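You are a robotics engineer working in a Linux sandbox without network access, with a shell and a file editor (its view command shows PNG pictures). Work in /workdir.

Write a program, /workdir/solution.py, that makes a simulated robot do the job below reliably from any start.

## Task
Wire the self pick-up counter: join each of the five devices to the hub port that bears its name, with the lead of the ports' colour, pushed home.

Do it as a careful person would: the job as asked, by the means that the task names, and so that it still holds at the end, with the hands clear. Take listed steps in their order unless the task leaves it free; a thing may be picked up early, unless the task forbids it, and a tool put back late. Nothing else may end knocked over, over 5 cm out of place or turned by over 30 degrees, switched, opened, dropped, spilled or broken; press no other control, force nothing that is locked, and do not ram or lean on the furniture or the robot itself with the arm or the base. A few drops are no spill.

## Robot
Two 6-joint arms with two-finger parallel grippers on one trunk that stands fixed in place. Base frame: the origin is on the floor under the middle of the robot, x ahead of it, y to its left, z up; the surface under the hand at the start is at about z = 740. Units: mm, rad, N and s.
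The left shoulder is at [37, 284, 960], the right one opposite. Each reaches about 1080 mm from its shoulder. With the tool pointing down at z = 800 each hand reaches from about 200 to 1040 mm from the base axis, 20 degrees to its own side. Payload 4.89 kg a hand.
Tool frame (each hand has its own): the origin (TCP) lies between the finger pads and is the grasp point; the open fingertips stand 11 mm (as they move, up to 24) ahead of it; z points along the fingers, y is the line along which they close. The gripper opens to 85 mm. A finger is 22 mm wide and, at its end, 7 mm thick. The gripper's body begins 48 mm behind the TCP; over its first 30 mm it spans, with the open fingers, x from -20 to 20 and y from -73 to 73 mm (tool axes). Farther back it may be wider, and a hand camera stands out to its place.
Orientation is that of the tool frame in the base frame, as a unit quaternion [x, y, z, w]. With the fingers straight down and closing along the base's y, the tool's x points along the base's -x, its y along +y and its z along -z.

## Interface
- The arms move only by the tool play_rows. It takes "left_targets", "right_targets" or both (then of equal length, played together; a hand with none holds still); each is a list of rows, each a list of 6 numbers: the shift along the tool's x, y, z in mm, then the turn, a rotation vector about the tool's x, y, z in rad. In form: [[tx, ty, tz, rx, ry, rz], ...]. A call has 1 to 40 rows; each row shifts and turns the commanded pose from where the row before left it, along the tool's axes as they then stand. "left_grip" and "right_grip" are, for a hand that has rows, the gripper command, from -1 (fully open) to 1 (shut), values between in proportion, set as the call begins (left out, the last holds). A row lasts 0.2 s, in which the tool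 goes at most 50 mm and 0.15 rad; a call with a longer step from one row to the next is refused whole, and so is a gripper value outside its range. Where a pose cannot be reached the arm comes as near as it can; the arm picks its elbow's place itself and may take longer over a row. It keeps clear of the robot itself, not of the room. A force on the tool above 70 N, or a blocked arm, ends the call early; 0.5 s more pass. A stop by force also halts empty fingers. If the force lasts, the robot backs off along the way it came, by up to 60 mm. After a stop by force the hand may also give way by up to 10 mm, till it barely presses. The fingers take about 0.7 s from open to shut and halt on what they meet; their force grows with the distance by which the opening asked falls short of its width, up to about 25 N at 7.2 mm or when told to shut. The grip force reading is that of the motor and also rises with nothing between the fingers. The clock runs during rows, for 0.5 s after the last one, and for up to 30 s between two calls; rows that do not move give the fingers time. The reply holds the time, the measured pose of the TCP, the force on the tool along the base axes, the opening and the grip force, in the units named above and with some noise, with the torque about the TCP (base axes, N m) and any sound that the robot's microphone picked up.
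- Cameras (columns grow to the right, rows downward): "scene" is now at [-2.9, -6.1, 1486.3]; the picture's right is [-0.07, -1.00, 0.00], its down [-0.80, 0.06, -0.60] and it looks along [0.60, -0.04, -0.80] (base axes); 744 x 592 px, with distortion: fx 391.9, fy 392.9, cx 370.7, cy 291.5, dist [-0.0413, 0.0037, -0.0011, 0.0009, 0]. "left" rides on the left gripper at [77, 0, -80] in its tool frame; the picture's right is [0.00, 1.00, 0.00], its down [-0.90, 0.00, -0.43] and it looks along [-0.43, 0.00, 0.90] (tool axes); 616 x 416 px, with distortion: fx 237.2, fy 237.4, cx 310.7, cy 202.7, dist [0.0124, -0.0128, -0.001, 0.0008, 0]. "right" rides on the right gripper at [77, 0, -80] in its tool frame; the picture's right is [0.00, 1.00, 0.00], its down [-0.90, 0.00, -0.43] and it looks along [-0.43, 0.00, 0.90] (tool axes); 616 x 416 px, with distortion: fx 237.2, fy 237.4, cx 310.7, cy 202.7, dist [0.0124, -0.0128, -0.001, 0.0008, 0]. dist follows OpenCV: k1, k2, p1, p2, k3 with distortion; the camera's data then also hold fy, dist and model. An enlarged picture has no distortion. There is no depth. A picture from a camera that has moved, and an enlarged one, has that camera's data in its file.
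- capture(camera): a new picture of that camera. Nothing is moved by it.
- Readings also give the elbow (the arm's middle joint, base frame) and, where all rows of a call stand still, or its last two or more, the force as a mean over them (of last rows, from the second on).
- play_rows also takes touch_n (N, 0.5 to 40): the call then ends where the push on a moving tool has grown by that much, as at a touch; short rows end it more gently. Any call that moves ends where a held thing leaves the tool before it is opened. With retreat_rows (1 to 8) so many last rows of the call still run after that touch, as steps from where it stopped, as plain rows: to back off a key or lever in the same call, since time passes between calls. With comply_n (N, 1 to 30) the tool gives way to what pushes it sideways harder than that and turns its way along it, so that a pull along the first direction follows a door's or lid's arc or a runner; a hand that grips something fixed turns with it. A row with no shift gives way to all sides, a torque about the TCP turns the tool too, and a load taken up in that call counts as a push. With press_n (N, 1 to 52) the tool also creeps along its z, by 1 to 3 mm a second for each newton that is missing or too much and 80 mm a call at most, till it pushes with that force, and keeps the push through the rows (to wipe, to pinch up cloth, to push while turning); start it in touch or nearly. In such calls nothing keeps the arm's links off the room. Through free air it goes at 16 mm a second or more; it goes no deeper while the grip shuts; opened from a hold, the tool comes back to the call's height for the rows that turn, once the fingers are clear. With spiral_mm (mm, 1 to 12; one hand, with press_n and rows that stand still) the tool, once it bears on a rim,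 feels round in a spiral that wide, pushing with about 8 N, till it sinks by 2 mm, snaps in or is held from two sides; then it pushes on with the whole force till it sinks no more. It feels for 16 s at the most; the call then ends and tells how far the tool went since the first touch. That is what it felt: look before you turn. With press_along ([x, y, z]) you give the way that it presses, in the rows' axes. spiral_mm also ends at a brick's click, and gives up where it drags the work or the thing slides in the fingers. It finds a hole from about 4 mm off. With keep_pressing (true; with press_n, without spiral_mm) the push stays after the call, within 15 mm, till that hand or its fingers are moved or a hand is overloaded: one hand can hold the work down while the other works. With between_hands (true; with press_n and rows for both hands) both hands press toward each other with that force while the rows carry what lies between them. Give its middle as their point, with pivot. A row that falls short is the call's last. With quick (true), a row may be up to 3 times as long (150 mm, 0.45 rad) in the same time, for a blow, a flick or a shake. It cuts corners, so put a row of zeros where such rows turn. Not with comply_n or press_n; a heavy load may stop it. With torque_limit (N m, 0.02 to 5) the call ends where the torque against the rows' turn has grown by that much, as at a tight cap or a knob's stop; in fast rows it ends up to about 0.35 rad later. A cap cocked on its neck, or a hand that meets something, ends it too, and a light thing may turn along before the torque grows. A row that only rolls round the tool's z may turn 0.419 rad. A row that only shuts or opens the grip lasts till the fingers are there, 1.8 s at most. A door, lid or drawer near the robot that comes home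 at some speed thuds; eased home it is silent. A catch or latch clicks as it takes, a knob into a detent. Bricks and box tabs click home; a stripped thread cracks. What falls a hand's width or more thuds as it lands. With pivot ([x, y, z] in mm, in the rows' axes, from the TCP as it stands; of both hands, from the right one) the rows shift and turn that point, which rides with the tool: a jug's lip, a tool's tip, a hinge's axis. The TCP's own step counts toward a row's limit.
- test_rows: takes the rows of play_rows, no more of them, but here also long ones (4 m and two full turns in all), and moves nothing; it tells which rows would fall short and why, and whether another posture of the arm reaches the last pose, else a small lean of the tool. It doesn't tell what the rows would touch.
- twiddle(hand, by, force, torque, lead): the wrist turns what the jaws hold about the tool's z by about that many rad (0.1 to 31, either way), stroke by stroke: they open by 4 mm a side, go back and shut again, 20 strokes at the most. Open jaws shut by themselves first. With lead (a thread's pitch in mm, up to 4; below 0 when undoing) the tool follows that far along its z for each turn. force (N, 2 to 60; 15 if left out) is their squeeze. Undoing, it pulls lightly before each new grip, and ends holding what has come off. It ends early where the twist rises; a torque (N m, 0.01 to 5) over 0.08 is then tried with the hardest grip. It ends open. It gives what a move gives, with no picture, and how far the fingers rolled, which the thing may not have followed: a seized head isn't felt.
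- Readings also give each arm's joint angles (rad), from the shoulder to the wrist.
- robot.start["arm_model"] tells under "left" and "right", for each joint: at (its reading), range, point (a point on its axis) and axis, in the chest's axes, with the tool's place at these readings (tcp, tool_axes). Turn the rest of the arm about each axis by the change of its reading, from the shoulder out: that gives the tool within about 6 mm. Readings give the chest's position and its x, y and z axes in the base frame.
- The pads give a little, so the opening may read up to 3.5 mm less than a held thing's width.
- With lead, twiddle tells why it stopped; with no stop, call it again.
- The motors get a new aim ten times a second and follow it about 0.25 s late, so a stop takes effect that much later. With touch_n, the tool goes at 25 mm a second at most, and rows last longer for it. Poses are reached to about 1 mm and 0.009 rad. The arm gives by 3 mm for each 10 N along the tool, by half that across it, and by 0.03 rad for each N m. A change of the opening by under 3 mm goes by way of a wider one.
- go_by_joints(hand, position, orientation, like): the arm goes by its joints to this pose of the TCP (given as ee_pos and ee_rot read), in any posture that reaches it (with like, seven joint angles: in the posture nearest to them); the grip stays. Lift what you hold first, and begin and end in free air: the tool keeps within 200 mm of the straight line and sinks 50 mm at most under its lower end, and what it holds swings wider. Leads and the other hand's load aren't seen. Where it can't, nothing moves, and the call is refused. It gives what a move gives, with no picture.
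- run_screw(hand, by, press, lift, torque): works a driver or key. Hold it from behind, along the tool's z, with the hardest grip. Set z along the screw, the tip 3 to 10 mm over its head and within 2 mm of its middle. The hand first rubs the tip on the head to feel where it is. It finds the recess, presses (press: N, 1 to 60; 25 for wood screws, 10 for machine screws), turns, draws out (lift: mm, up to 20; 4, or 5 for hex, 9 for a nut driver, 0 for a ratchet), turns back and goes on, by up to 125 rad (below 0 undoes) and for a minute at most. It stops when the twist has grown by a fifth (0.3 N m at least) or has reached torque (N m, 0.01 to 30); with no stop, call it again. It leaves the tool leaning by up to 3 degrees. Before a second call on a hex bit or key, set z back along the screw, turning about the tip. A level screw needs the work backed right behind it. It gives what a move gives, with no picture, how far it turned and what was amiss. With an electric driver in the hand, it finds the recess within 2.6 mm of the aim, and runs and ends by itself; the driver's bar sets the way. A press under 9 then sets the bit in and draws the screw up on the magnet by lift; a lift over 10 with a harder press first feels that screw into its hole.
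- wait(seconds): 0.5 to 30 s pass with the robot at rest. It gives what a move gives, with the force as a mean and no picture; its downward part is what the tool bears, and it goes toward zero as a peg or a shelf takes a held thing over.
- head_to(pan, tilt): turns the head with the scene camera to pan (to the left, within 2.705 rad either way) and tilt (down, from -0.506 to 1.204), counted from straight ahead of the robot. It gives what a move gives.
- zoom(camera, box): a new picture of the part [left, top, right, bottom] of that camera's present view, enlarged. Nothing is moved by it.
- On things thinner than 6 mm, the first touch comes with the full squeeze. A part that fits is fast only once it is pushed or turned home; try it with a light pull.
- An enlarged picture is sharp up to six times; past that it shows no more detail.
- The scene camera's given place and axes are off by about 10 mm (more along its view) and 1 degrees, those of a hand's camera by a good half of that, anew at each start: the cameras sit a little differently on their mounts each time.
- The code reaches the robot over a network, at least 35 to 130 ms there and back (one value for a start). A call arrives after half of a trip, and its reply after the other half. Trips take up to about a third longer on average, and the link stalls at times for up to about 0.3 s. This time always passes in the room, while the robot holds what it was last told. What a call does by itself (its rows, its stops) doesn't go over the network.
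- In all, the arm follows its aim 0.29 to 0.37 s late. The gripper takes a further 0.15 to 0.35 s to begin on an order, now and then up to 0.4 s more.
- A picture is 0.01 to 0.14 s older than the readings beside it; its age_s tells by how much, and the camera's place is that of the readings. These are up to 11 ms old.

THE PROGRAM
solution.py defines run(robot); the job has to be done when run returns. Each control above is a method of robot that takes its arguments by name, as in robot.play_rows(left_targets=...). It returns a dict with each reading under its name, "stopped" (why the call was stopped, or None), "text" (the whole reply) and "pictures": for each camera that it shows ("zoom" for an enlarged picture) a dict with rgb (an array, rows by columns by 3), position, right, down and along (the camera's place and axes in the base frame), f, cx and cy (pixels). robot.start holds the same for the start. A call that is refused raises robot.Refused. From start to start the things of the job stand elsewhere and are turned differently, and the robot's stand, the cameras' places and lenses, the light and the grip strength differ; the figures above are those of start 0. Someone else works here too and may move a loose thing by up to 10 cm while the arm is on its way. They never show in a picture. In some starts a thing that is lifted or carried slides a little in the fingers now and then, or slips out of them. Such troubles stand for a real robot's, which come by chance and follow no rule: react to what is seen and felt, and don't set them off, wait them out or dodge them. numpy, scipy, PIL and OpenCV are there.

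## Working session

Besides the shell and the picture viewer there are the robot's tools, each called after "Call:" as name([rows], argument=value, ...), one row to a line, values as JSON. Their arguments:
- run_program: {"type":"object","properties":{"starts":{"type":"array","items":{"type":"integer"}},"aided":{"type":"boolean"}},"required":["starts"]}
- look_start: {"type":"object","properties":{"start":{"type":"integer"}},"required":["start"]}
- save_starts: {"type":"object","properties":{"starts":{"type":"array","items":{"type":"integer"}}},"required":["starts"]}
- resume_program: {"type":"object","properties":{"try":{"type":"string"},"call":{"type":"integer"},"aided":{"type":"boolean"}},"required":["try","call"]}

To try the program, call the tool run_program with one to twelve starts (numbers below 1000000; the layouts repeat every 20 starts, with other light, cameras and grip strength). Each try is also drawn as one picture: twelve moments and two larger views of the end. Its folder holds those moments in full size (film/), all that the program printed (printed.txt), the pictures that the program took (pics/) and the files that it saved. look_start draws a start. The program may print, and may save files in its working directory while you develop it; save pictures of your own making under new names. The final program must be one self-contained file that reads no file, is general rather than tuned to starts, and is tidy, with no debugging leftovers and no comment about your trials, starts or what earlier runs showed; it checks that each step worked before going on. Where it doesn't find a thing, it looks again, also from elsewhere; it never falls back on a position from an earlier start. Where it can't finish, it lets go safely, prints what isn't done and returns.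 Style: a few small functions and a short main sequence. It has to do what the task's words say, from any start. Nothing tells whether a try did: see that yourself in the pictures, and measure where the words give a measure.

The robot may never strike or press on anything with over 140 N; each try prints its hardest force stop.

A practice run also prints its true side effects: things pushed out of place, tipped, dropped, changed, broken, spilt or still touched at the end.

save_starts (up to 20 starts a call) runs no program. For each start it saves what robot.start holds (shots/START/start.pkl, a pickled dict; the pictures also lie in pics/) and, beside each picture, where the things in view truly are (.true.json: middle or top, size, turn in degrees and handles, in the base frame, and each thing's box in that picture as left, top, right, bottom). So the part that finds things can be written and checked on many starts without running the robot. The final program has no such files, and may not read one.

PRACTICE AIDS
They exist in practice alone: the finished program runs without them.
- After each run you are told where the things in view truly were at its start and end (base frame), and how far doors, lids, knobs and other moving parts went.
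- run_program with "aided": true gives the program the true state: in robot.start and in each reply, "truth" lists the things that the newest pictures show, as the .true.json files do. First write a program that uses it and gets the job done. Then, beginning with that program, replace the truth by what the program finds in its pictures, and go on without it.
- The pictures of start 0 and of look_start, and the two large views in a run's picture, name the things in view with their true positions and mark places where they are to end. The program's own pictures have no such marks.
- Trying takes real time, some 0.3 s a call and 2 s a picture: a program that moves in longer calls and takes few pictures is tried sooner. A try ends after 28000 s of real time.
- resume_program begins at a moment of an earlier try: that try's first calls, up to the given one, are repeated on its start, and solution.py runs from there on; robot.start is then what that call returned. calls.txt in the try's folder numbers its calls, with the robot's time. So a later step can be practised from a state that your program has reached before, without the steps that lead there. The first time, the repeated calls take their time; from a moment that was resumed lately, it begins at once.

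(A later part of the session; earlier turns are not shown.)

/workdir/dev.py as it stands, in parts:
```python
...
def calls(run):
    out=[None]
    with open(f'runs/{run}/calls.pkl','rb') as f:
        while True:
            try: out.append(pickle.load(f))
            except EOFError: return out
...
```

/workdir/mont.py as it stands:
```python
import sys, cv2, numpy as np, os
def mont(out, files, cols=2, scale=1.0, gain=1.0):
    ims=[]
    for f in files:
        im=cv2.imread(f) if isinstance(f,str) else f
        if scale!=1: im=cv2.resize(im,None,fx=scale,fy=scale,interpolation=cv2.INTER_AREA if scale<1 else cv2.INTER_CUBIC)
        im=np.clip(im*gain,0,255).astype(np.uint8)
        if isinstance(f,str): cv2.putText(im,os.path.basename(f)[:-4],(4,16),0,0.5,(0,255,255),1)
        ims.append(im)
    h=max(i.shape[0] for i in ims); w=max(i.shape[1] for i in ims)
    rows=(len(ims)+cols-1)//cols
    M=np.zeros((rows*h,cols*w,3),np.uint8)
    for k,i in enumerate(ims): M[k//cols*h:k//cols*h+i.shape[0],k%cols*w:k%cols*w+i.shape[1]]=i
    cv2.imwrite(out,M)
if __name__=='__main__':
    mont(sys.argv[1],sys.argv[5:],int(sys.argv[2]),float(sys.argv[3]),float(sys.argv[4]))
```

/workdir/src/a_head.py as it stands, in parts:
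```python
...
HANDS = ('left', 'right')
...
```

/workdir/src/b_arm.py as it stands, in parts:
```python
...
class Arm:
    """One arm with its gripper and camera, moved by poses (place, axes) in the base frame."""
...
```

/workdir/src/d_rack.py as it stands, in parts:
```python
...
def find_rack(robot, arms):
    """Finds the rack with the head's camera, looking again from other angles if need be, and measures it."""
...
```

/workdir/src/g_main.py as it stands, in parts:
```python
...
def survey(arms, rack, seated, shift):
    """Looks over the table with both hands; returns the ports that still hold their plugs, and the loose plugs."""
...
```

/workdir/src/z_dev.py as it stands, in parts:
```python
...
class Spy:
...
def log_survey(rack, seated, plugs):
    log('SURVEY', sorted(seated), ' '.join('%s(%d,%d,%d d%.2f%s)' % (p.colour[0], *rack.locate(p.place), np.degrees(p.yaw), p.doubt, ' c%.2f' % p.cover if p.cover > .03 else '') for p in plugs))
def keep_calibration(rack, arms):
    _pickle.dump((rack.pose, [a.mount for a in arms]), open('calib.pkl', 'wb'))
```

```bash
cd /workdir && python lg.py 012 | cut -c1-260; cat lg.py cl.py zm.py
```

```text
== 012_start1 good 16 34 [0.21 0.44 0.62] [31]p [52]pP [74]g [95]g [120]wR 
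[132] white [223. -362.] t1 ('right', 8, '') | fit [222.4 -361.5] z5.5 ypr [-88. 1. -2.] d0.05/0.020 | err [-0.3 0.5 0.6] yaw 0 tilt 90 [740.0, 750.0] | SHORT n: row 4 (row 4: the arm would meet the robot's body; short by 3.0 mm and 0.0 rad) | down 16 2.8 [-0.
[147]w [168]wP [190]rD [212]rP 
[234] yellow [108. 299.] t0 ('left', 1, 'D') | fit [107.2 299.7] z6.9 ypr [97. -1. 3.] d0.21/0.007 | err [-0. 0.4 1.] yaw 0 tilt 90 [740.0, 753.0] | down -22 2.9 [0.1 -0. 1.1] [1. 0. -1.] | ploughed [-0.1 -0.2 -0.1] | grip 14.7 14.7 | play_rows ['heard: pop'] 

[257] yellow [105. 118.] t0 ('left', 3, '') | fit [107.3 119.2] z7.2 ypr [-84. -0. 88.] d0.12/0.005 | err [-0. 0.9 0.3] yaw -47 tilt 90 [740.0, 755.0] | down 0 0 [1.1 0.3 -0.5] [-0. 1. -0.] | grip 13.0 13.0 | STOP stopped in row 14 (left hand): the force on th

[275] yellow [126. 100.] t1 ('left', 3, '') | fit [127.5 100.5] z7.3 ypr [-93. -0. 88.] d0.04/0.005 | err [0.1 0.8 0.4] yaw -16 tilt 90 [740.0, 755.0] | down 0 0 [0.5 -0.6 -0.4] [0. -0. -0.] | grip 13.2 13.2 | SHORT n: row 11 (row 11: the arm would meet the ro

[293] yellow [135. 83.] t2 ('left', 3, '') | fit [135.6 84.5] z9.0 ypr [-90. 0. 41.] d0.01/0.004 | err [0.2 0.4 -0.9] yaw 0 tilt 90 [740.0, 760.0] | down 2 0.8 [-0.2 -0.1 -0.1] [0. -1. 0.] | ploughed [-0.1 0.4 0.1] | grip 19.6 19.6

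[312] yellow [132. 83.] t3 ('left', 3, '') | fit [132.6 84.4] z8.3 ypr [-90. 1. 31.] d0.02/0.004 | err [0.3 0.4 -0.7] yaw 0 tilt 90 [740.0, 759.0] | down -10 1.5 [0. -0.8 0.5] [-0. -1. -0.] | ploughed [-0.8 -0.7 0.2] | grip 19.5 19.5
[331]yP 
SURVEY [1, 2, 3, 4, 5, 6, 7, 8, 9]

== 012_start10 good 15 32 [0.16 0.35 1.01] 
[31] purple [148. -340.] t0 ('right', 7, '') | SHORT n: row 11 (row 11: the arm would meet the robot's body; short by 6.0 mm and 0.035 rad) | fit [148.5 -338.6] z4.8 ypr [-96. 1. 9.] d0.08/0.004 | err [0.2 0.1 -0.4] yaw 0 tilt 90 [740.0, 750.0] | SHORT n: row 
[52]p [73]wP [95]w [120]gR [136]gR [148]gP [170]g [194]yPD [217]y [238]rD [259]r 
== 012_start7 good 17 38 [0.24 0.37 0.55] [31]p [52]pP 
[74] green [146. -417.] t0 ('right', 9, '') | SHORT n: row 13 (row 13: the arm would meet the robot's body; short by 20.0 mm and 0.105 rad) | fit [145. -416.4] z5.4 ypr [-88. 0. 3.] d0.02/0.008 | err [-0.6 0.1 0.3] yaw 0 tilt 90 [740.0, 751.0] | down 0 0 [-0.6

[93] green [34. -57.] t0 None | rake [-1. 1. 5.3] [-0.7 -0.1 1.6] | play_rows ['heard: pop'] | raked [-82.8 -1.4 2.3] | seated 5 0.0 | seated 5 0.0
[106]pP 
[128] green [47. -42.] t1 ('left', 6, '') | fit [48.8 -39.5] z7.6 ypr [7. 0. 8.] d0.29/0.009 | err [0.1 0.7 0.5] yaw 0 tilt 90 [740.0, 754.0] | down 0 0 [0.4 -0.9 -1.9] [1. 0. 0.] | grip 11.3 11.3 | play_rows ['heard: pop'] | push [-13.3 0.9 -1.6] | spiral [3.
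[151]w [174]wR [188]wR [200]wP [222]rD [243]rP 
[265] yellow [135. 276.] t0 ('left', 1, 'D') | SHORT n: row 11 (row 11: the arm would meet the robot's body; short by 8.0 mm and 0.052 rad) | fit [134.5 277.7] z6.7 ypr [87. 1. -4.] d0.12/0.009 | err [-0.8 -0.3 0.6] yaw -1 tilt 90 [740.0, 753.0] | down -6 3.0 

[288] yellow [119. 117.] t0 ('left', 3, '') | fit [118.9 118.4] z8.0 ypr [-76. -1. 89.] d0.17/0.004 | err [-1.4 1.7 -0.2] yaw -88 tilt 91 [740.0, 756.0] | down 0 0 [-0.1 0.5 0.9] [-1. 0. 1.] | grip 12.8 12.8 | STOP stopped in row 14 (left hand): the force on t
[306]yP 
SURVEY [1, 2, 3, 4, 6, 7, 8, 9]
import sys,re,glob
# condensed view of a run's log: smooth attempts in one word, the others in full
full='-a' in sys.argv
for pat in [a for a in sys.argv[1:] if a!='-a']:
  for f in sorted(glob.glob(f'/workdir/runs/{pat}*/log.txt')):
    print('\n==',f.split('/')[-2],end=' '); blocks=[]; last=''
    for l in open(f):
        l=l.rstrip(); n,t=l.split('] ',1); t=re.sub(r'\s+',' ',t).strip().replace('[ ','[').replace(' ]',']')
        if t.startswith('rack'): print(t[t.index('good'):],end=' '); continue
        if t.startswith('SURVEY'): last=t; continue
        if t.startswith('before') or t.startswith('STOP') and 'it sank and bears' in t: continue
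        t=t.replace("['heard: snap']",'SNAP').replace('doubt ','d').replace(' tries ',' t').replace(' slack ',' s')
        t=re.sub(r'; the commanded pose.*','',t)
        if t.startswith('PLUG'): blocks.append([n+'] '+t[5:]]); continue
        if t.startswith(('push','spiral','raked','ploughed')): t=re.sub(r'\] \[[^\]]*\]',']',t,count=1)
        if not blocks: blocks.append(['pre'])
        blocks[-1].append(t)
    for b in blocks:
        s=' | '.join(b); words=[t.split()[0] for t in b[1:]]
        if not full and ('SNAP' in s or words[-1:]==['raked']) and set(words)<={'fit','down','grip','push','rake','raked','ploughed','pressed'}:
            h=b[0].split(); print(h[0]+h[1][0]+('R' if 'rake' in words else '')+('P' if 'ploughed' in words else '')+('D' if "'D'" in b[0] else ''),end=' ')
        else: print('\n'+s)
    if '0, 1, 2, 3, 4, 5, 6, 7, 8, 9' not in last: print('\n'+last)
from t3 import *
import sys
run=sys.argv[1]; C=calls(run); pose,mounts=load(f'runs/{run}/calib.pkl'); rack=Rack(pose)
for i in range(int(sys.argv[2]),int(sys.argv[3])+1):
    n,kw,r=C[i]
    if n!='play_rows': print(i,n,kw.get('camera',''),kw.get('box',''),r['text'][:230] if n=='test_rows' else ''); continue
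    h='left' if 'left_targets' in kw else 'right'; p=np.array(r[h+'_ee_pos']); R=Rotation.from_quat(r[h+'_ee_rot']).as_matrix()
    print(i,h[0],len(kw[h+'_targets']),{k:np.round(v,2).tolist() for k,v in kw.items() if 'targets' not in k},np.round([*rack.locate(p),p[2]-rack.table_z],1),'yaw %.0f'%np.degrees(np.arctan2(-R[1,0],-R[0,0])),'F',r[h+'_force'],'o',r[h+'_opening'],r.get('heard',''),(r['stopped'] or '')[:90],[l[:200] for l in r['text'].split('\n') if 'out of reach' in l] or '')
from dev import *
import sys
# zm.py cols scale run i j k ... [run ...]
ims=[]
for a in sys.argv[3:]:
    if 'start' in a: run=a; C=calls(run); continue
    i=int(a)
    while C[i][0]!='zoom': i+=1
    im=C[i][2]['pictures']['zoom']['rgb'][...,::-1]
    if C[i][1]['camera']!='scene': im=im[::-1,::-1]
    im=np.ascontiguousarray(np.clip(im*min(1.6,130/np.percentile(im,70)),0,255).astype(np.uint8)); cv2.putText(im,f'{run} {i}',(4,22),0,.8,(0,255,255),2); ims.append(im)
mont('tmp/a.png',ims,int(sys.argv[1]),float(sys.argv[2]))
```

```bash
cd /workdir && python cl.py 012_start1 226 300 | cut -c1-250
```

```text
226 l 21 {'touch_n': 22} [16.8 88.2 57.6] yaw -0 F [-1.8, -0.7, -0.9] o 12.7 snap stopped in row 21 (left hand): the force on the tool changed by as much as was asked; the  
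227 l 1 {'left_grip': 0.51} [15.9 88.1 57.6] yaw -0 F [-0.6, 0.5, 0.5] o 21.0   
228 l 4 {} [ 16.2  87.3 125.5] yaw -0 F [0.7, 0.3, 0.0] o 21.0   
229 l 8 {'left_grip': -1.0} [147.6 185.2 307.8] yaw 0 F [-0.6, 0.9, -0.1] o 85.1   
230 zoom left [118, 0, 503, 260] 
231 r 14 {'right_grip': -1.0} [ 145.  -225.6  308.8] yaw -0 F [-0.4, -0.6, -1.5] o 85.2   
232 zoom right [118, 0, 503, 260] 
233 r 13 {'right_grip': -1.0} [ 106.3 -713.9  320.3] yaw 0 F [-1.1, 0.5, 0.0] o 85.2   
234 test_rows   every row is in reach
235 l 17 {'left_grip': -1.0} [217.1 350.9 150.7] yaw 100 F [-0.9, 0.5, 0.8] o 84.7   
236 zoom left [91, 27, 296, 165] 
237 l 5 {'left_grip': -1.0} [119.6 368.8 152.2] yaw 100 F [-1.1, 1.0, 0.6] o 84.7   
238 zoom left [210, 25, 415, 163] 
239 l 3 {'left_grip': 0.41} [104.2 277.1 123.8] yaw 98 F [0.1, 0.4, 0.0] o 25.2   
240 l 4 {} [103.5 273.5  51.7] yaw 98 F [-0.2, -0.3, 0.1] o 25.2   
241 l 5 {'touch_n': 10} [104.  274.6  30.1] yaw 98 F [0.6, 0.2, -0.8] o 25.2   
242 l 9 {'touch_n': 12} [106.9 296.2  28.9] yaw 98 F [-0.2, 0.4, -0.1] o 25.2   
243 l 1 {'left_grip': 1.0} [106.9 296.1  28.9] yaw 98 F [-0.9, 0.6, -0.2] o 14.7   
244 l 3 {} [107.2 296.3  43. ] yaw 98 F [0.4, -0.3, 0.4] o 14.7   
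245 l 40 {} [ 74.  250.3 214.7] yaw 22 F [-0.6, -1.4, 0.1] o 15.2 pop  
246 l 4 {} [ 51.7 184.8 177.7] yaw -0 F [0.6, -0.5, 0.4] o 15.2   
247 l 9 {} [ 48.  185.4  57.6] yaw -0 F [0.5, 0.5, -0.1] o 15.2   
248 l 5 {} [ 35.1 184.7  57.4] yaw -0 F [-0.7, 0.0, -0.3] o 15.2   
249 l 24 {'touch_n': 22} [ 16.9 185.1  57.7] yaw -0 F [-1.2, 0.2, -1.3] o 15.2 snap stopped in row 23 (left hand): the force on the tool changed by as much as was asked; the  
250 l 1 {'left_grip': 0.44} [ 16.3 184.6  57. ] yaw -0 F [-0.2, 0.7, -0.1] o 23.8   
251 l 4 {} [ 17.4 185.3 125. ] yaw -0 F [-0.6, 0.0, 0.2] o 23.8   
252 l 7 {'left_grip': -1.0} [146.7 186.4 311.1] yaw 0 F [0.0, 0.9, 0.4] o 85.4   
253 zoom left [118, 0, 503, 260] 
254 r 14 {'right_grip': -1.0} [ 147.1 -223.2  309.7] yaw -0 F [0.6, -1.0, -0.9] o 85.2   
255 zoom right [118, 0, 503, 260] 
256 r 13 {'right_grip': -1.0} [ 107.4 -714.5  318.7] yaw 0 F [-0.5, 0.3, -0.7] o 85.2   
257 test_rows   every row is in reach
258 l 14 {'left_grip': -1.0} [190.7  29.5 148.6] yaw -80 F [-0.6, 0.5, -0.4] o 85.4   
259 zoom left [328, 24, 533, 162] 
260 l 5 {'left_grip': -1.0} [ 92.1  48.  150.8] yaw -80 F [-1.1, -0.2, 0.5] o 85.4   
261 zoom left [207, 26, 412, 164] 
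262 l 3 {'left_grip': 0.41} [107.2 121.9 120.3] yaw -84 F [-0.8, -0.1, 0.3] o 24.8   
263 l 4 {} [107.5 122.5  48. ] yaw -84 F [-0.4, 0.3, -0.4] o 24.8   
264 l 5 {'touch_n': 10} [106.5 122.6  26. ] yaw -84 F [-0.1, 1.2, -0.3] o 24.8   
265 l 1 {'left_grip': 1.0} [106.6 122.6  26. ] yaw -84 F [-0.8, -0.2, -1.0] o 13.0   
266 l 2 {} [108.5 122.2  39.1] yaw -84 F [0.4, -0.2, -0.7] o 13.0   
267 l 14 {} [ 81.4 123.8  90. ] yaw -85 F [0.2, 0.5, 0.8] o 13.0  stopped in row 14 (left hand): the force on the tool passed its limit at 70 N (the reading 
268 l 1 {'left_grip': 0.44} [ 80.9 123.8  88.5] yaw -85 F [0.8, -0.4, -0.6] o 24.1   
269 l 2 {} [ 80.1 124.4 126.1] yaw -85 F [-1.0, 0.6, 0.7] o 24.1   
270 l 16 {'left_grip': -1.0} [143.3 186.2 309.7] yaw 0 F [0.4, -0.1, 0.1] o 85.2   
271 zoom left [118, 0, 503, 260] 
272 r 14 {'right_grip': -1.0} [ 147.1 -223.5  309.6] yaw -0 F [-0.3, 0.3, 0.1] o 85.2   
273 zoom right [118, 0, 503, 260] 
274 r 13 {'right_grip': -1.0} [ 106.5 -714.9  321.3] yaw 0 F [-0.5, -0.8, -0.4] o 85.2   
275 test_rows   every row is in reach
276 l 16 {'left_grip': -1.0} [224.3  29.5 152.6] yaw -90 F [-0.3, 1.5, 0.7] o 85.2   
277 zoom left [326, 25, 531, 163] 
278 l 5 {'left_grip': -1.0} [127.7  29.3 149.1] yaw -90 F [-0.3, -0.6, 0.2] o 85.2   
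279 zoom left [210, 26, 415, 164] 
280 l 2 {'left_grip': 0.41} [127.9 105.4 122.7] yaw -93 F [-0.4, -0.3, 0.7] o 24.9   
281 l 4 {} [127.9 102.1  49.2] yaw -93 F [0.4, 0.1, 0.1] o 24.9   
282 l 5 {'touch_n': 10} [126.9 103.1  26.2] yaw -93 F [0.0, -0.2, -0.4] o 24.2   
283 l 1 {'left_grip': 1.0} [126.9 103.2  26.1] yaw -93 F [-0.2, -0.2, 0.9] o 13.2   
284 l 3 {} [126.9 103.2  39.9] yaw -93 F [0.0, 0.4, 0.1] o 13.2   
285 l 14 {} [174.3 104.  100.6] yaw -93 F [-0.1, 0.0, -0.3] o 13.2   ["left hand out of reach, approached as far as the arm can: row 11 (row 11: the arm would meet the robot's body; short by 6.0 mm and 0.087 rad)"]
286 l 1 {'left_grip': 0.44} [174.3 104.1 100.1] yaw -93 F [-1.0, -0.4, -0.6] o 24.0   
287 l 2 {} [174.4 105.3 124.8] yaw -93 F [0.2, -0.1, 0.0] o 24.0   
288 l 17 {'left_grip': -1.0} [146.2 184.1 310.5] yaw 0 F [0.8, 0.3, -0.9] o 85.2   
289 zoom left [118, 0, 503, 260] 
290 r 14 {'right_grip': -1.0} [ 146.  -223.8  308.1] yaw -0 F [-0.3, 0.8, -0.4] o 85.2   
291 zoom right [118, 0, 503, 260] 
292 r 13 {'right_grip': -1.0} [ 105.2 -712.7  320.2] yaw 0 F [-0.1, -0.4, 0.2] o 85.2   
293 test_rows   every row is in reach
294 l 16 {'left_grip': -1.0} [235.7  14.  149.6] yaw -90 F [0.5, 0.5, 0.7] o 85.2   
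295 zoom left [328, 26, 533, 164] 
296 l 5 {'left_grip': -1.0} [135.3  14.1 149.5] yaw -90 F [0.3, 0.2, -0.1] o 85.2   
297 zoom left [208, 28, 413, 166] 
298 l 2 {'left_grip': 0.41} [135.5  83.8 124.3] yaw -90 F [0.7, 0.6, -0.3] o 24.9   
299 l 4 {} [135.5  83.7  51.8] yaw -90 F [0.1, 0.3, 0.1] o 24.9   
300 l 5 {'touch_n': 10} [135.8  85.3  28.9] yaw -90 F [0.0, -0.6, 0.2] o 24.4   
```

```bash
cd /workdir && python zm.py 3 0.7 012_start1 28 186 188 210 232 255 && ls runs/012_start1 runs/012_start1/film
```

```text
runs/012_start1:
calib.pkl
calls.pkl
calls.txt
film
film.png
log.txt
pics
printed.txt
solution.py

runs/012_start1/film:
00_0s.png
01_26s.png
02_68s.png
03_92s.png
04_121s.png
05_152s.png
06_214s.png
07_279s.png
08_351s.png
09_438s.png
10_606s.png
11_690s.png
```

View /workdir/tmp/a.png

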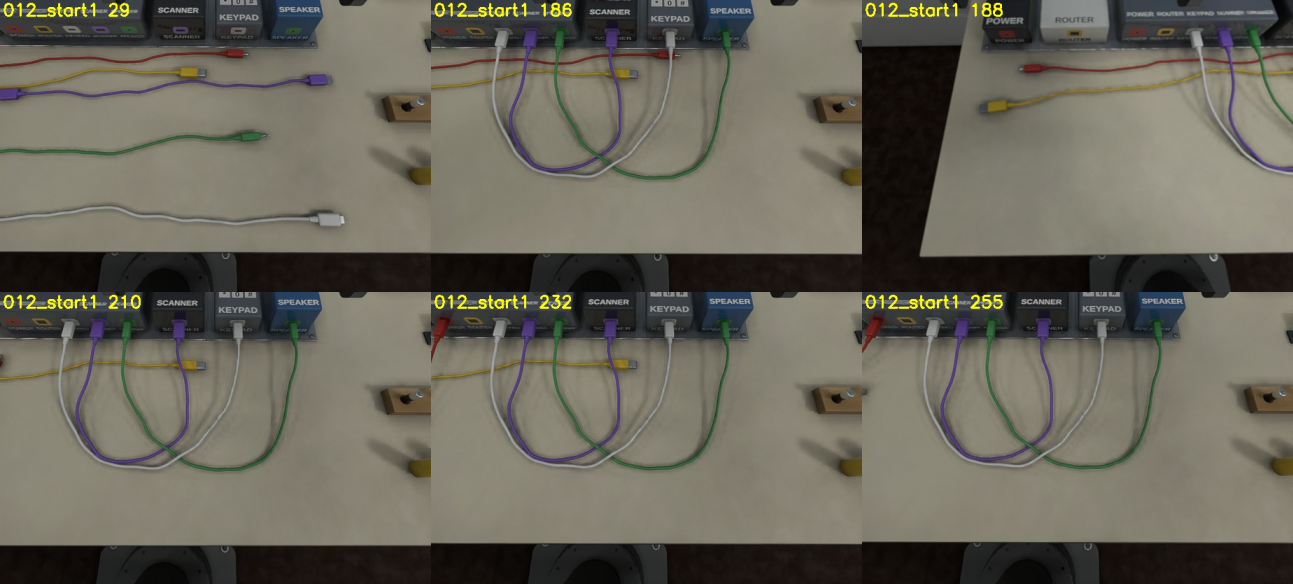

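View /workdir/runs/012_start1/film.png

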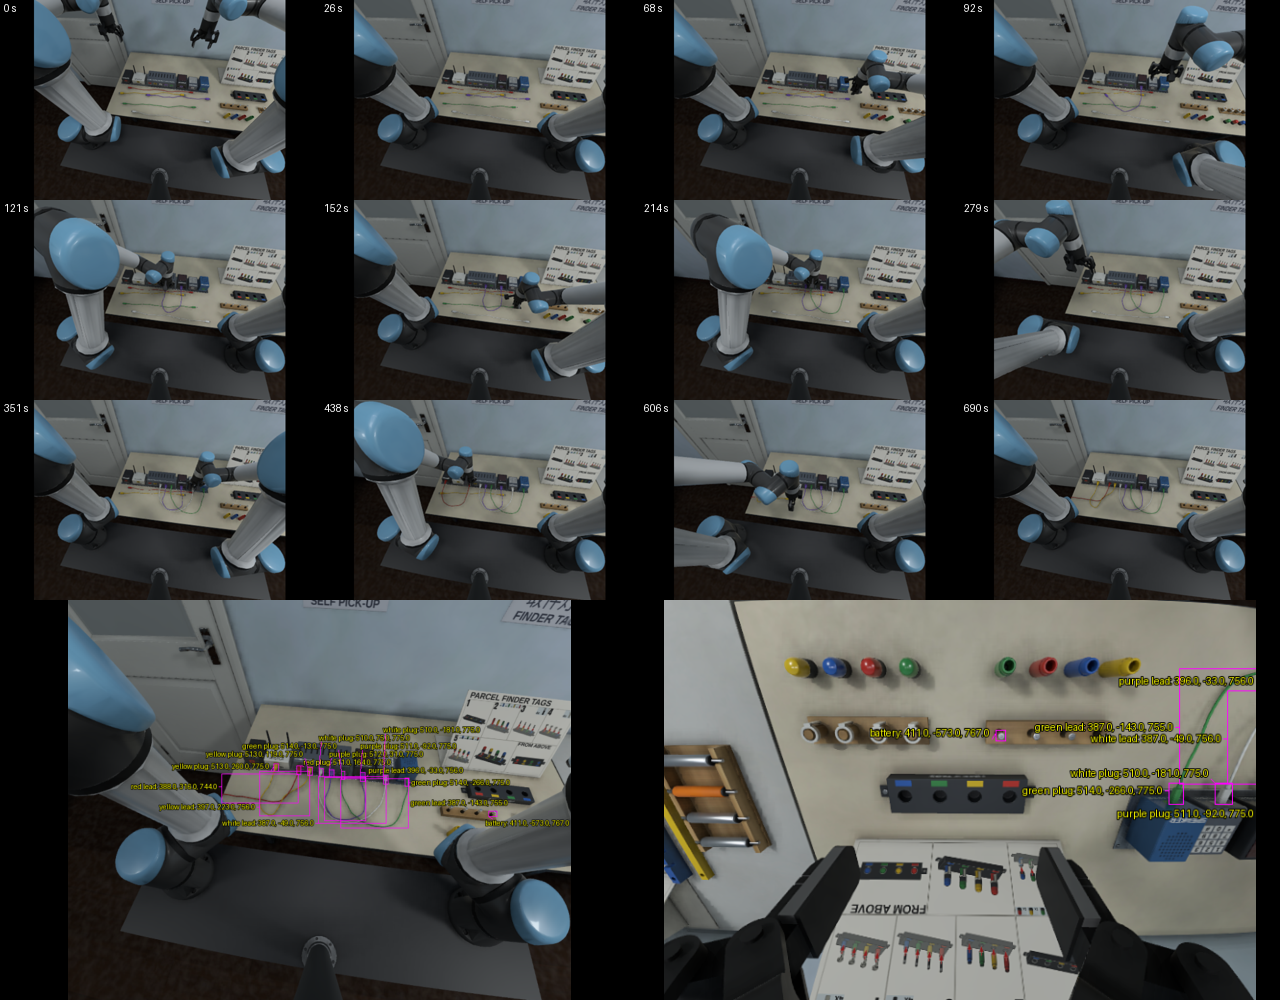

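```bash
cd /workdir && python zm.py 3 0.7 012_start1 208 230 236 238 253 271 012_start7 239 261 267 269 284 302 && grep -n "SURVEY" runs/012_start1/log.txt | tail -12 | cut -c1-200
```

```text
47:[166] SURVEY [4, 5, 6, 7, 9] r(45,252,90 d0.01) r(25,-251,-90 d0.02) y(106,299,100 d0.04) w(221,-366,-80 d0.10) y(60,-181,-90 d0.19)
55:[188] SURVEY [4, 5, 6, 7, 8, 9] r(45,251,90 d0.01) y(108,299,100 d0.06) r(25,-239,-90 d0.22) y(60,-181,-90 d0.27 c0.10)
62:[210] SURVEY [0, 4, 5, 6, 7, 8, 9] r(61,114,-10 d0.10) y(58,-181,-90 d0.28 c0.09) y(106,299,100 d0.30)
70:[232] SURVEY [0, 2, 4, 5, 6, 7, 8, 9] y(60,-181,-90 d0.26 c0.08) y(108,299,100 d0.28 c0.03)
80:[255] SURVEY [1, 2, 4, 5, 6, 7, 8, 9] y(104,117,-80 d0.07)
86:[273] SURVEY [1, 2, 4, 5, 6, 7, 8, 9] y(125,99,-90 d0.01)
92:[291] SURVEY [1, 2, 4, 5, 6, 7, 8, 9] y(134,83,-90 d0.01)
98:[310] SURVEY [1, 2, 4, 5, 6, 7, 8, 9] y(131,83,-90 d0.00)
104:[329] SURVEY [1, 2, 4, 5, 6, 7, 8, 9] y(130,84,-90 d0.00)
112:[351] SURVEY [1, 2, 3, 4, 5, 6, 7, 8, 9] 
113:[355] SURVEY [1, 2, 3, 4, 5, 6, 7, 8, 9] 
114:[359] SURVEY [1, 2, 3, 4, 5, 6, 7, 8, 9] 
```

View /workdir/tmp/a.png

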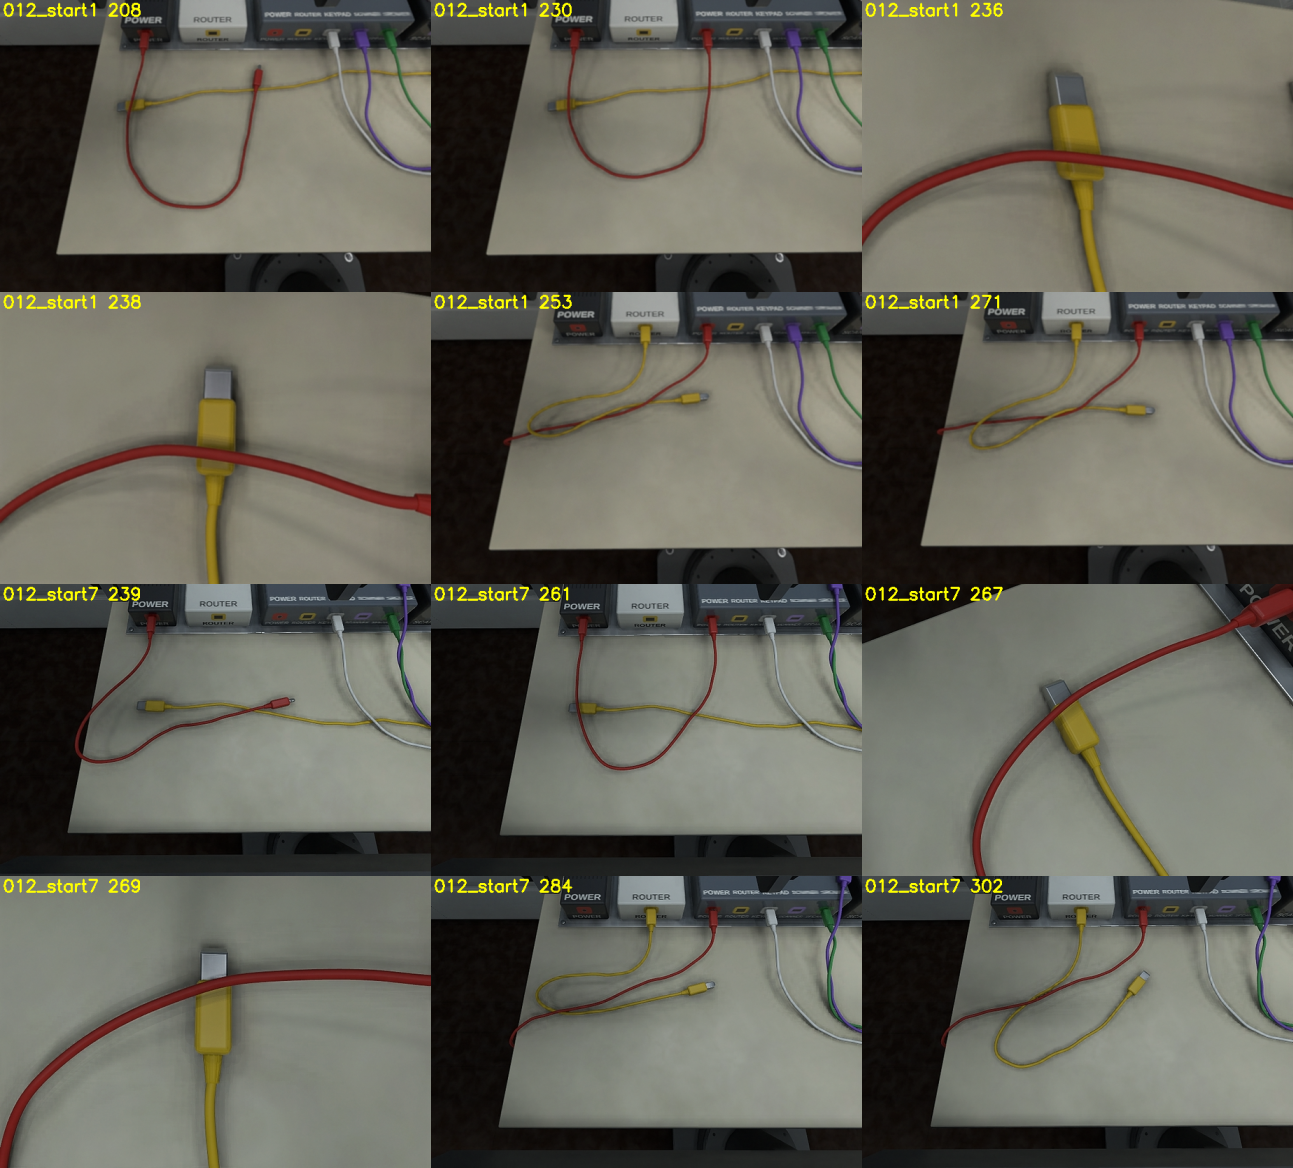

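```bash
cd /workdir && python zm.py 3 0.7 012_start7 26 28 48 50 70 72 89 91 104 124 130 147 && grep -n "SURVEY" runs/012_start7/log.txt | head -8 | cut -c1-260; python lg.py 011_start7 | cut -c1-420
```

```text
2:[29] SURVEY [] r(77,300,90 d0.00) p(82,-366,-90 d0.01) p(102,99,90 d0.01) g(145,-421,-90 d0.02) r(65,-205,-90 d0.02) y(169,-203,-90 d0.03) g(75,88,70 d0.03) y(136,279,90 d0.04) w(231,-226,-90 d0.05) w(251,297,90 d0.15) g(82,67,-110 d0.67)
9:[50] SURVEY [7] p(100,97,90 d0.01) r(65,-204,-90 d0.01) r(77,301,90 d0.02) g(144,-421,-90 d0.02) g(73,90,70 d0.02) y(134,279,90 d0.03) y(169,-202,-90 d0.05) w(230,-224,-90 d0.07) w(250,297,90 d0.09) g(112,7,-110 d0.56 c0.33) g(81,69,-110 d0.63) g(145,-399,90
17:[72] SURVEY [5, 7] r(77,300,90 d0.01) g(145,-417,-90 d0.02) r(65,-205,-90 d0.03) y(169,-203,-90 d0.03) y(134,279,90 d0.03) w(231,-226,-90 d0.04) g(35,-57,-29 d0.06) w(250,296,90 d0.13) g(160,-196,100 d0.67 c0.32)
25:[93] SURVEY [5, 7, 9] r(65,-204,-90 d0.01) r(77,300,90 d0.02) y(134,279,90 d0.03) w(229,-226,-90 d0.05) g(34,-57,-20 d0.08) w(250,297,90 d0.14) y(167,-203,-90 d0.15)
32:[104] SURVEY [7, 9] p(83,-46,0 d0.02) r(77,294,80 d0.03) y(134,279,90 d0.05) g(114,-58,-10 d0.06) w(230,-224,-90 d0.08) y(170,-205,-90 d0.12) w(251,297,90 d0.18) r(77,-187,-59 d0.21 c0.10) g(136,-51,160 d0.55 c0.16) g(196,-47,-160 d0.68 c0.43)
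40:[126] SURVEY [5, 7, 9] w(231,-226,-90 d0.04) y(136,279,90 d0.04) r(77,294,80 d0.04) g(46,-41,0 d0.07) y(170,-205,-90 d0.13) w(251,297,90 d0.16) r(79,-187,-59 d0.25 c0.18) g(68,-42,-180 d0.44 c0.09) g(92,-40,170 d0.70 c0.52)
52:[149] SURVEY [6, 7, 9] r(77,292,80 d0.04) w(231,-226,-90 d0.05) y(136,277,90 d0.06) y(170,-203,-90 d0.10) w(250,296,90 d0.15) r(79,-186,-59 d0.26 c0.18)
59:[170] SURVEY [6, 7, 8, 9] w(238,164,100 d0.03) y(134,279,90 d0.04) r(77,294,80 d0.05) y(170,-203,-90 d0.10) r(77,-186,-59 d0.28 c0.18)

== 011_start7 good 17 38 [0.19 0.38 0.7] [31]r [53]r 
[75] green [82. 95.] t0 s155 left 6 | fit [82.8 94.] z7.6 ypr [78. 1. -5.] d0.21/0.040 | err [-0.3 -0.1 1.2] yaw 0 tilt 88 [739.0, 752.0] | down 38 1.2 [1.8 1.1 -1.7] [-0. 0. -0.] | ploughed [1.5 -0.7 -1.4] | grip 11.1 11.1 | play_rows ['heard: pop'] | push [5.7 0.2 0.] SNAP | seated 0 0.0
[98]rP [121]g 
[143] purple [111. 70.] t0 s104 left 5 | fit [110.5 69.] z5.4 ypr [90. -1. 5.] d0.01/0.003 | err [0.3 0.2 0.] yaw 0 tilt 90 [740.0, 750.0] | down -14 2.9 [-1.4 0.2 -1.6] [-0. 0. 1.] | ploughed [-0.6 -1. -0.] | grip 17.1 17.1 | play_rows ['heard: pop'] | push [2.1 0. -0.6] SNAP | seated 0 0.0
[166]r [188]p [210]y [232]y [254]w 
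[279] white [255. 155.] t0 s0 left 4 0.3 | fit [254.4 155.4] z6.2 ypr [99. 0. 2.] d0.16/0.060 | err [-0.7 -0.2 0.8] yaw 0 tilt 90 [740.0, 750.0] | down 0 0 [0.5 -0.6 -0.1] [0. 0. 2.] | STOP stopped in row 1 (left hand): the force on the tool passed its limit at 70 N (the readings are from after the stop) | grip 14.1 14.1 | push [4.2 0.2 -0.7] SNAP
```

View /workdir/tmp/a.png

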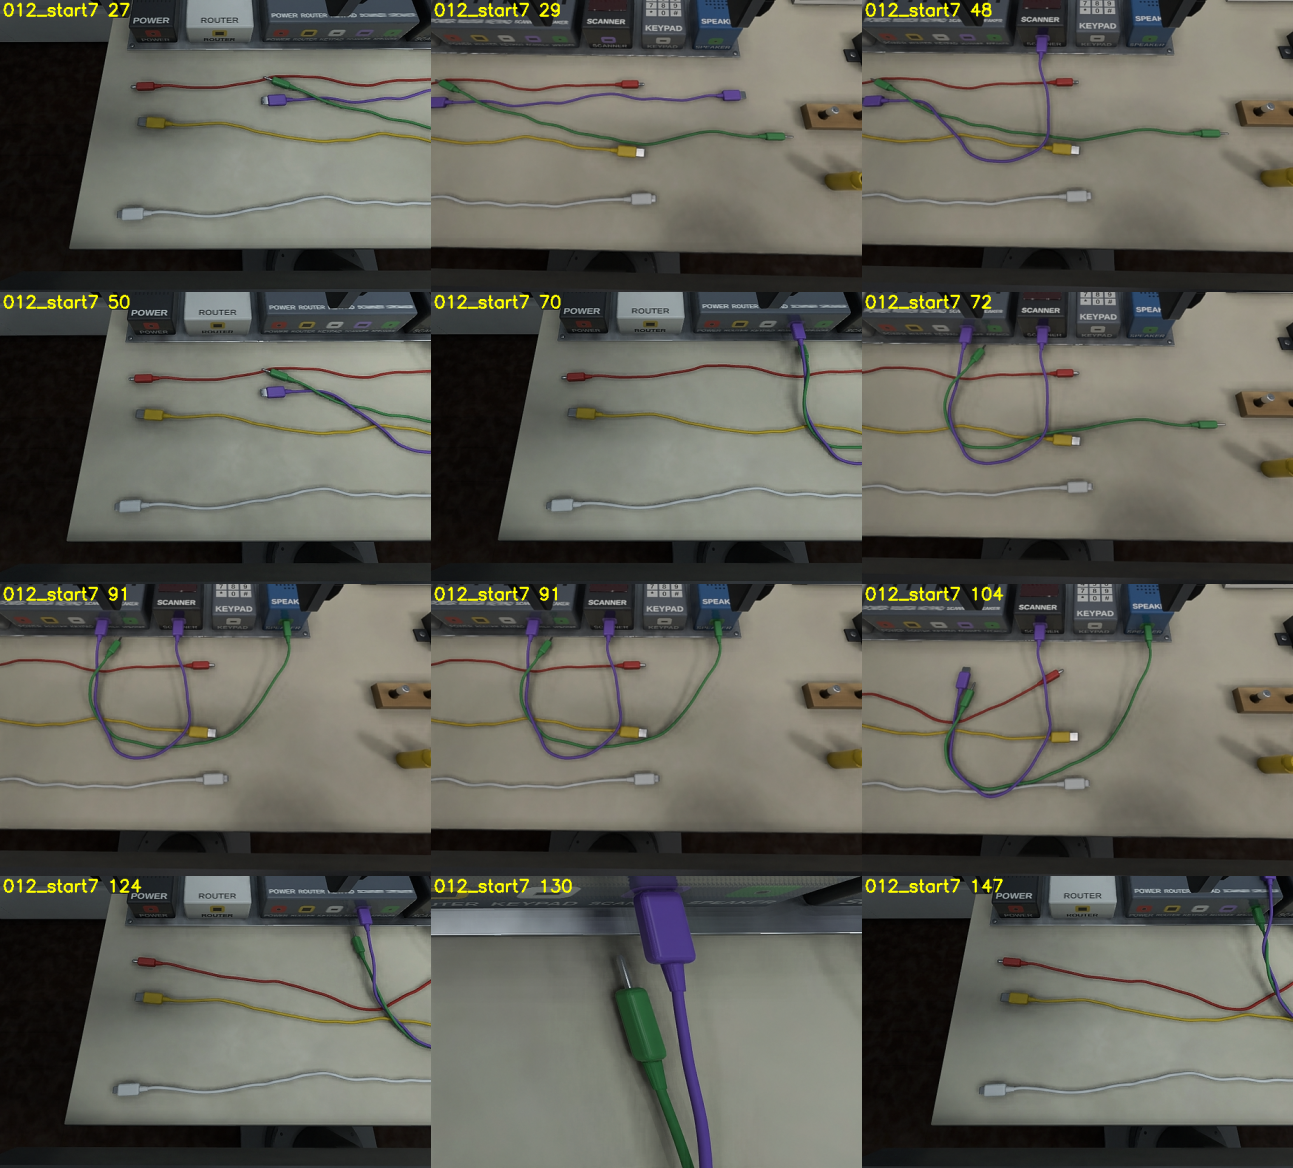

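```bash
cd /workdir && sed -n 9,16p runs/012_start7/log.txt | cut -c1-200; python - <<'E'
from dev import *
C=calls('012_start7')
def z(i):
    while C[i][0]!='zoom': i+=1
    im=C[i][2]['pictures']['zoom']['rgb'][...,::-1][::-1,::-1]
    return np.ascontiguousarray(np.clip(im*min(1.6,130/np.percentile(im,70)),0,255).astype(np.uint8))
ims=[cv2.resize(z(27)[60:260,340:616],(616,416),interpolation=cv2.INTER_CUBIC),cv2.resize(z(50)[60:260,340:616],(616,416),interpolation=cv2.INTER_CUBIC),z(54),z(56),cv2.resize(z(72)[20:270,60:400],(616,416),interpolation=cv2.INTER_CUBIC),cv2.resize(z(149)[0:290,60:450],(616,416),interpolation=cv2.INTER_CUBIC)]
mont('tmp/a.png',ims,2,1.0)
E
```

```text
[50] SURVEY [7] p(100,97,90 d0.01) r(65,-204,-90 d0.01) r(77,301,90 d0.02) g(144,-421,-90 d0.02) g(73,90,70 d0.02) y(134,279,90 d0.03) y(169,-202,-90 d0.05) w(230,-224,-90 d0.07) w(250,297,90 d0.09) g
[52] PLUG purple [101.  98.] tries 0 ('left', 5, '')
[56]   fit [100.5  97. ] z5.3 ypr [93. -0.  6.] doubt 0.02/0.002 | err [-0.5 -0.3  0.1] yaw 0 tilt 90 [740.0, 750.0]
[59]   down 12 3.0 [-1.4  0.5 -0.9] [ 0. -1.  1.]
[60]   ploughed [-0.7 -1.2 -1.2] [0.3 0.5 0.3]
[62]   grip 17.3 17.3
[65]   before [-14.7  -0.   -0.1] 17.3
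[66]   push [0.5 0.1 0.1] [-1.6 -0.9 -1.1] SNAP
```

View /workdir/tmp/a.png

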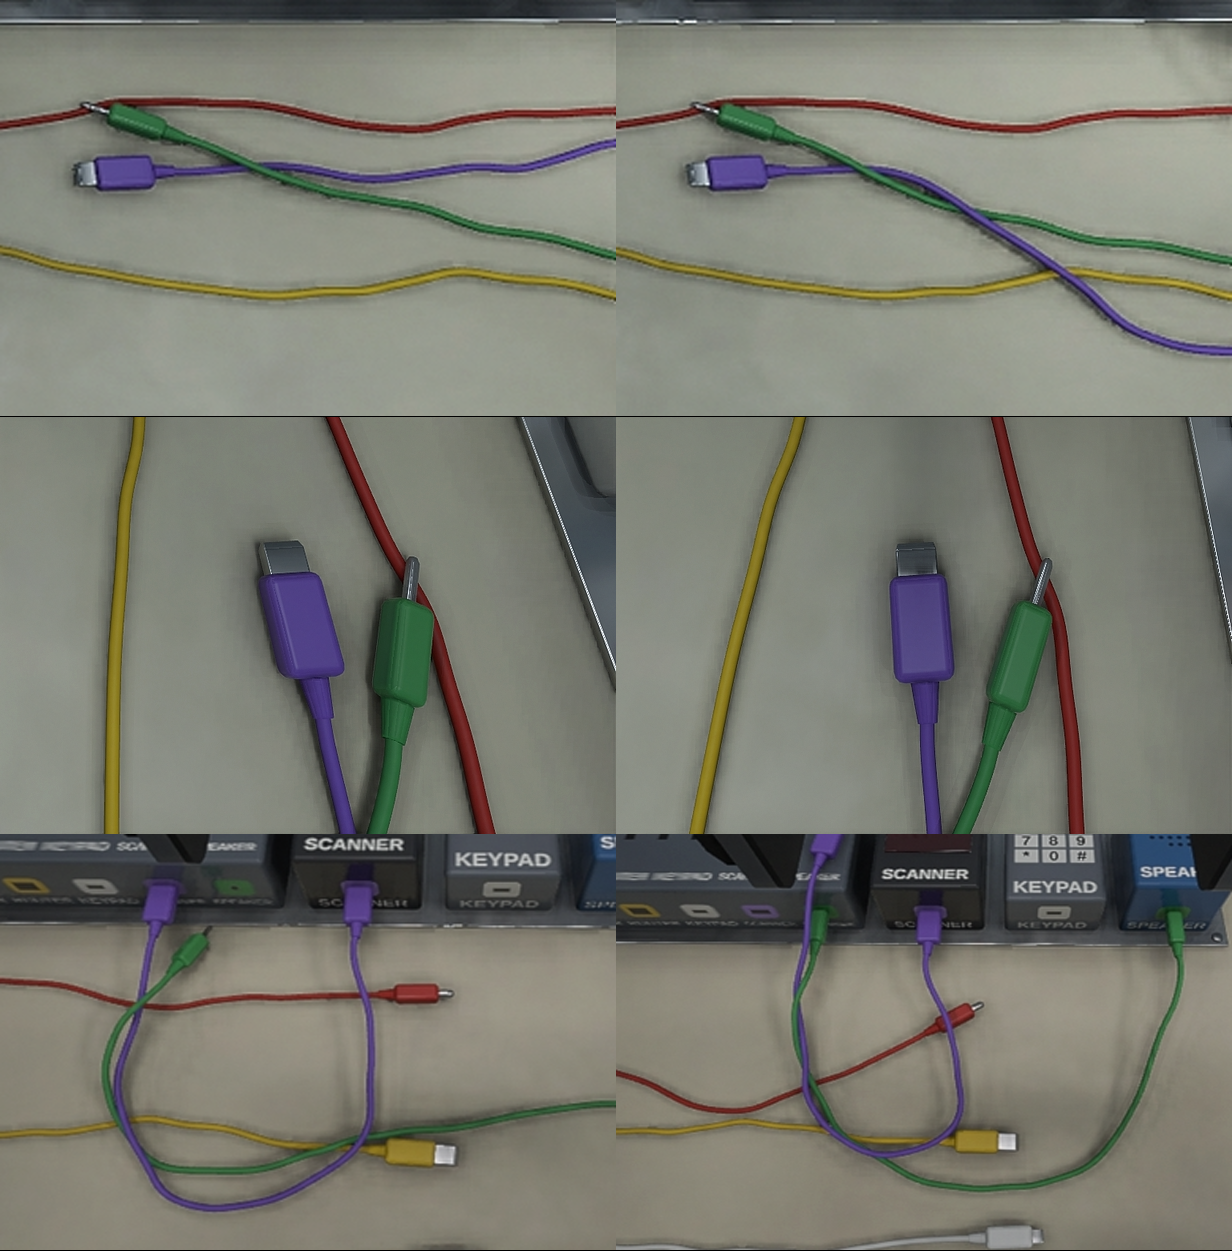

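```bash
cd /workdir && ls runs | tr '\n' ' '; echo; cat t7.py dev.py t3.py | head -90; du -sh runs; df -h /workdir | tail -1
```

```text
002_start1 003_start0 004_start0 005_start0 006_start0 007_start1 007_start11 007_start4 008_start1 009_start6 010_start0 010_start10 011_start10 011_start16 011_start7 012_start1 012_start10 012_start7 
from t3 import *
import time
exec(source('e_plug'))
def truth(reply):
    out=[]
    for t in reply['truth']:
        if t['name'].endswith(' plug'):
            c=t['name'].split()[0]; yaw=np.radians(t['yaw']+90)
            out.append((c,np.array(t['centre'])+heading(yaw)*(10-PLUGS[c].tip)/2,yaw,t))
    return out
if __name__=='__main__':
  good=[];bad=[];miss=[]
  for run in ('007_start1','007_start4','007_start11'):
    C=calls(run); pose,mounts=load(f'runs/{run}/calib.pkl'); rack=Rack(pose)
    Z=[i for i in range(26,len(C)) if C[i][0]=='zoom' and C[i][1]['box']==[126,10,496,260]]
    for i in Z:
        p,r=pic(C,i,mounts); s=200 if C[i][1]['camera']=='left' else -230
        t0=time.time(); P=spot_plugs(p,rack,rack.point(150,s,0),560,PLUGS,range(10)); dt=time.time()-t0
        T=[t for t in truth(C[i][2]) if t[1][2]<765]
        for q in P:
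            m=[t for t in T if t[0]==q.colour and np.linalg.norm(t[1][:2]-q.place[:2])<12]
            if m: 
                dy=(q.yaw-m[0][2]+np.pi)%(2*np.pi)-np.pi
                good.append((q.doubt,np.linalg.norm(m[0][1][:2]-q.place[:2]),abs(dy),q.cover))
                if abs(dy)>.3 or q.doubt>.45 or q.cover>.1: print(run,i,q.colour,np.round(rack.locate(q.place)),np.round(good[-1],2))
            else: print('FALSE',run,i,q.colour,np.round(rack.locate(q.place)),round(q.doubt,2))
        for t in T:
            if p.shows(t[1]) and not any(q.colour==t[0] and np.linalg.norm(t[1][:2]-q.place[:2])<12 for q in P): print('MISS',run,i,t[0],np.round(rack.locate(t[1])),t[1][2],p.project(t[1]).round())
  print(dt,len(good),np.percentile(good,[50,90,100],axis=0))
import numpy as np, cv2, pickle, glob, json
from scipy.spatial.transform import Rotation as Rot
from scipy.optimize import least_squares
from mont import mont
np.set_printoptions(suppress=True, precision=3, linewidth=160)
def load(f): return pickle.load(open(f,'rb'))
def camR(p): return np.column_stack([p['right'],p['down'],p['along']])
def proj(p,X,dm=None):
    C=Rot.from_matrix(camR(p)).as_matrix(); o=np.array(p['position']); f=p['f']
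    if dm is not None:
        o=o+C@dm[:3]; C=C@Rot.from_rotvec(dm[3:6]).as_matrix()
        if len(dm)>6: f=f*(1+dm[6])
    Y=(np.asarray(X)-o)@C
    return Y[...,:2]/Y[...,2:]*f+[p['cx'],p['cy']]
def rect(p,o,u,v,w,h,s,dm=None):
    a=np.arange(-w/2,w/2+1e-6,s); b=np.arange(-h/2,h/2+1e-6,s)
    X=np.array(o)+a[None,:,None]*np.array(u)+b[:,None,None]*np.array(v)
    uv=proj(p,X,dm).astype(np.float32)
    return cv2.remap(np.ascontiguousarray(p['rgb']),uv[...,0],uv[...,1],cv2.INTER_CUBIC)
def calls(run):
    out=[None]
    with open(f'runs/{run}/calls.pkl','rb') as f:
        while True:
            try: out.append(pickle.load(f))
            except EOFError: return out
def source(*names):
    return ''.join(open(f'/workdir/src/{n}.py').read() for n in names)
class Fake:
    def __init__(s,start): s.start=start
def start_of(run):
    n=int(run.split('start')[1]); 
    return load(f'shots/{n%20}/start.pkl')
from dev import *
exec(source('a_head','b_arm','c_colour','d_rack')); log=print
def pic(C,i,mounts):
    h=C[i][1]['camera']; k=i-1
    while h+'_ee_pos' not in C[k][2]: k-=1
    r=C[k][2]
    return Picture(C[i][2]['pictures']['zoom'],(np.array(r[h+'_ee_pos']),Rotation.from_quat(r[h+'_ee_rot']).as_matrix()),mounts[HANDS.index(h)]),r
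def gridded(im,step,every=10,gain=2):
    im=np.clip(im*gain,0,255).astype(np.uint8)[...,::-1].copy(); h,w=im.shape[:2]; o=im.copy()
    n=int(every/step)
    for k in range(-40,40):
        c=(0,0,255) if k==0 else ((0,255,255) if k%5==0 else (0,160,0))
        cv2.line(o,(w//2+k*n,0),(w//2+k*n,h),c,1); cv2.line(o,(0,h//2+k*n),(w,h//2+k*n),c,1)
    return cv2.addWeighted(im,.6,o,.4,0)
if __name__=='__main__':
    C=calls('008_start1'); pose,mounts=load('runs/007_start1/calib.pkl'); rack=Rack(pose)
    Z=[i for i in range(1,len(C)) if C[i][0]=='zoom']
    ims=[]
    for i in Z[:2]:
        p,r=pic(C,i,mounts); tcp=np.array(r['left_ee_pos'])
        ims.append(gridded(p.sample(plane_grid(tcp+[0,0,50-23.7],np.array([1,0,0]),-UP,220,180,1/3)),1/3,gain=3))
    mont('tmp/a.png',ims,2)
    C=calls('007_start1'); ims=[]
    for i in (5,11,16,18):
        while C[i][0]!='zoom': i+=1
        p,r=pic(C,i,mounts); s={5:250,11:0,16:-300,18:-150}.get(i,0)
        ims.append(gridded(p.sample(plane_grid(rack.point(0,s,50),-rack.left,-UP,300,110,.5)),.5,gain=1.4))
    C=calls('008_start1')
    for i,s in ((Z[2],-350),(Z[5],350)):
1.1G	runs
/dev/vda        252G  2.5G   79G   4% /
```

```bash
cd /workdir && cat build.sh && cat > src/x_survey.py <<'E'

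def run(robot):
    robot = Spy(robot)
    arms = [Arm(robot, name) for name in HANDS]
    rack = find_rack(robot, arms)
    keep_calibration(rack, arms)
    seated, plugs = survey(arms, rack, set(), 0)
    log_survey(rack, seated, plugs)
E
./build.sh a_head b_arm c_colour d_rack e_plug f_hand g_main z_dev x_survey && python -c "import solution"
```

```text
#!/bin/bash
cd /workdir; for n in "$@"; do cat src/$n.py; done > solution.py
```

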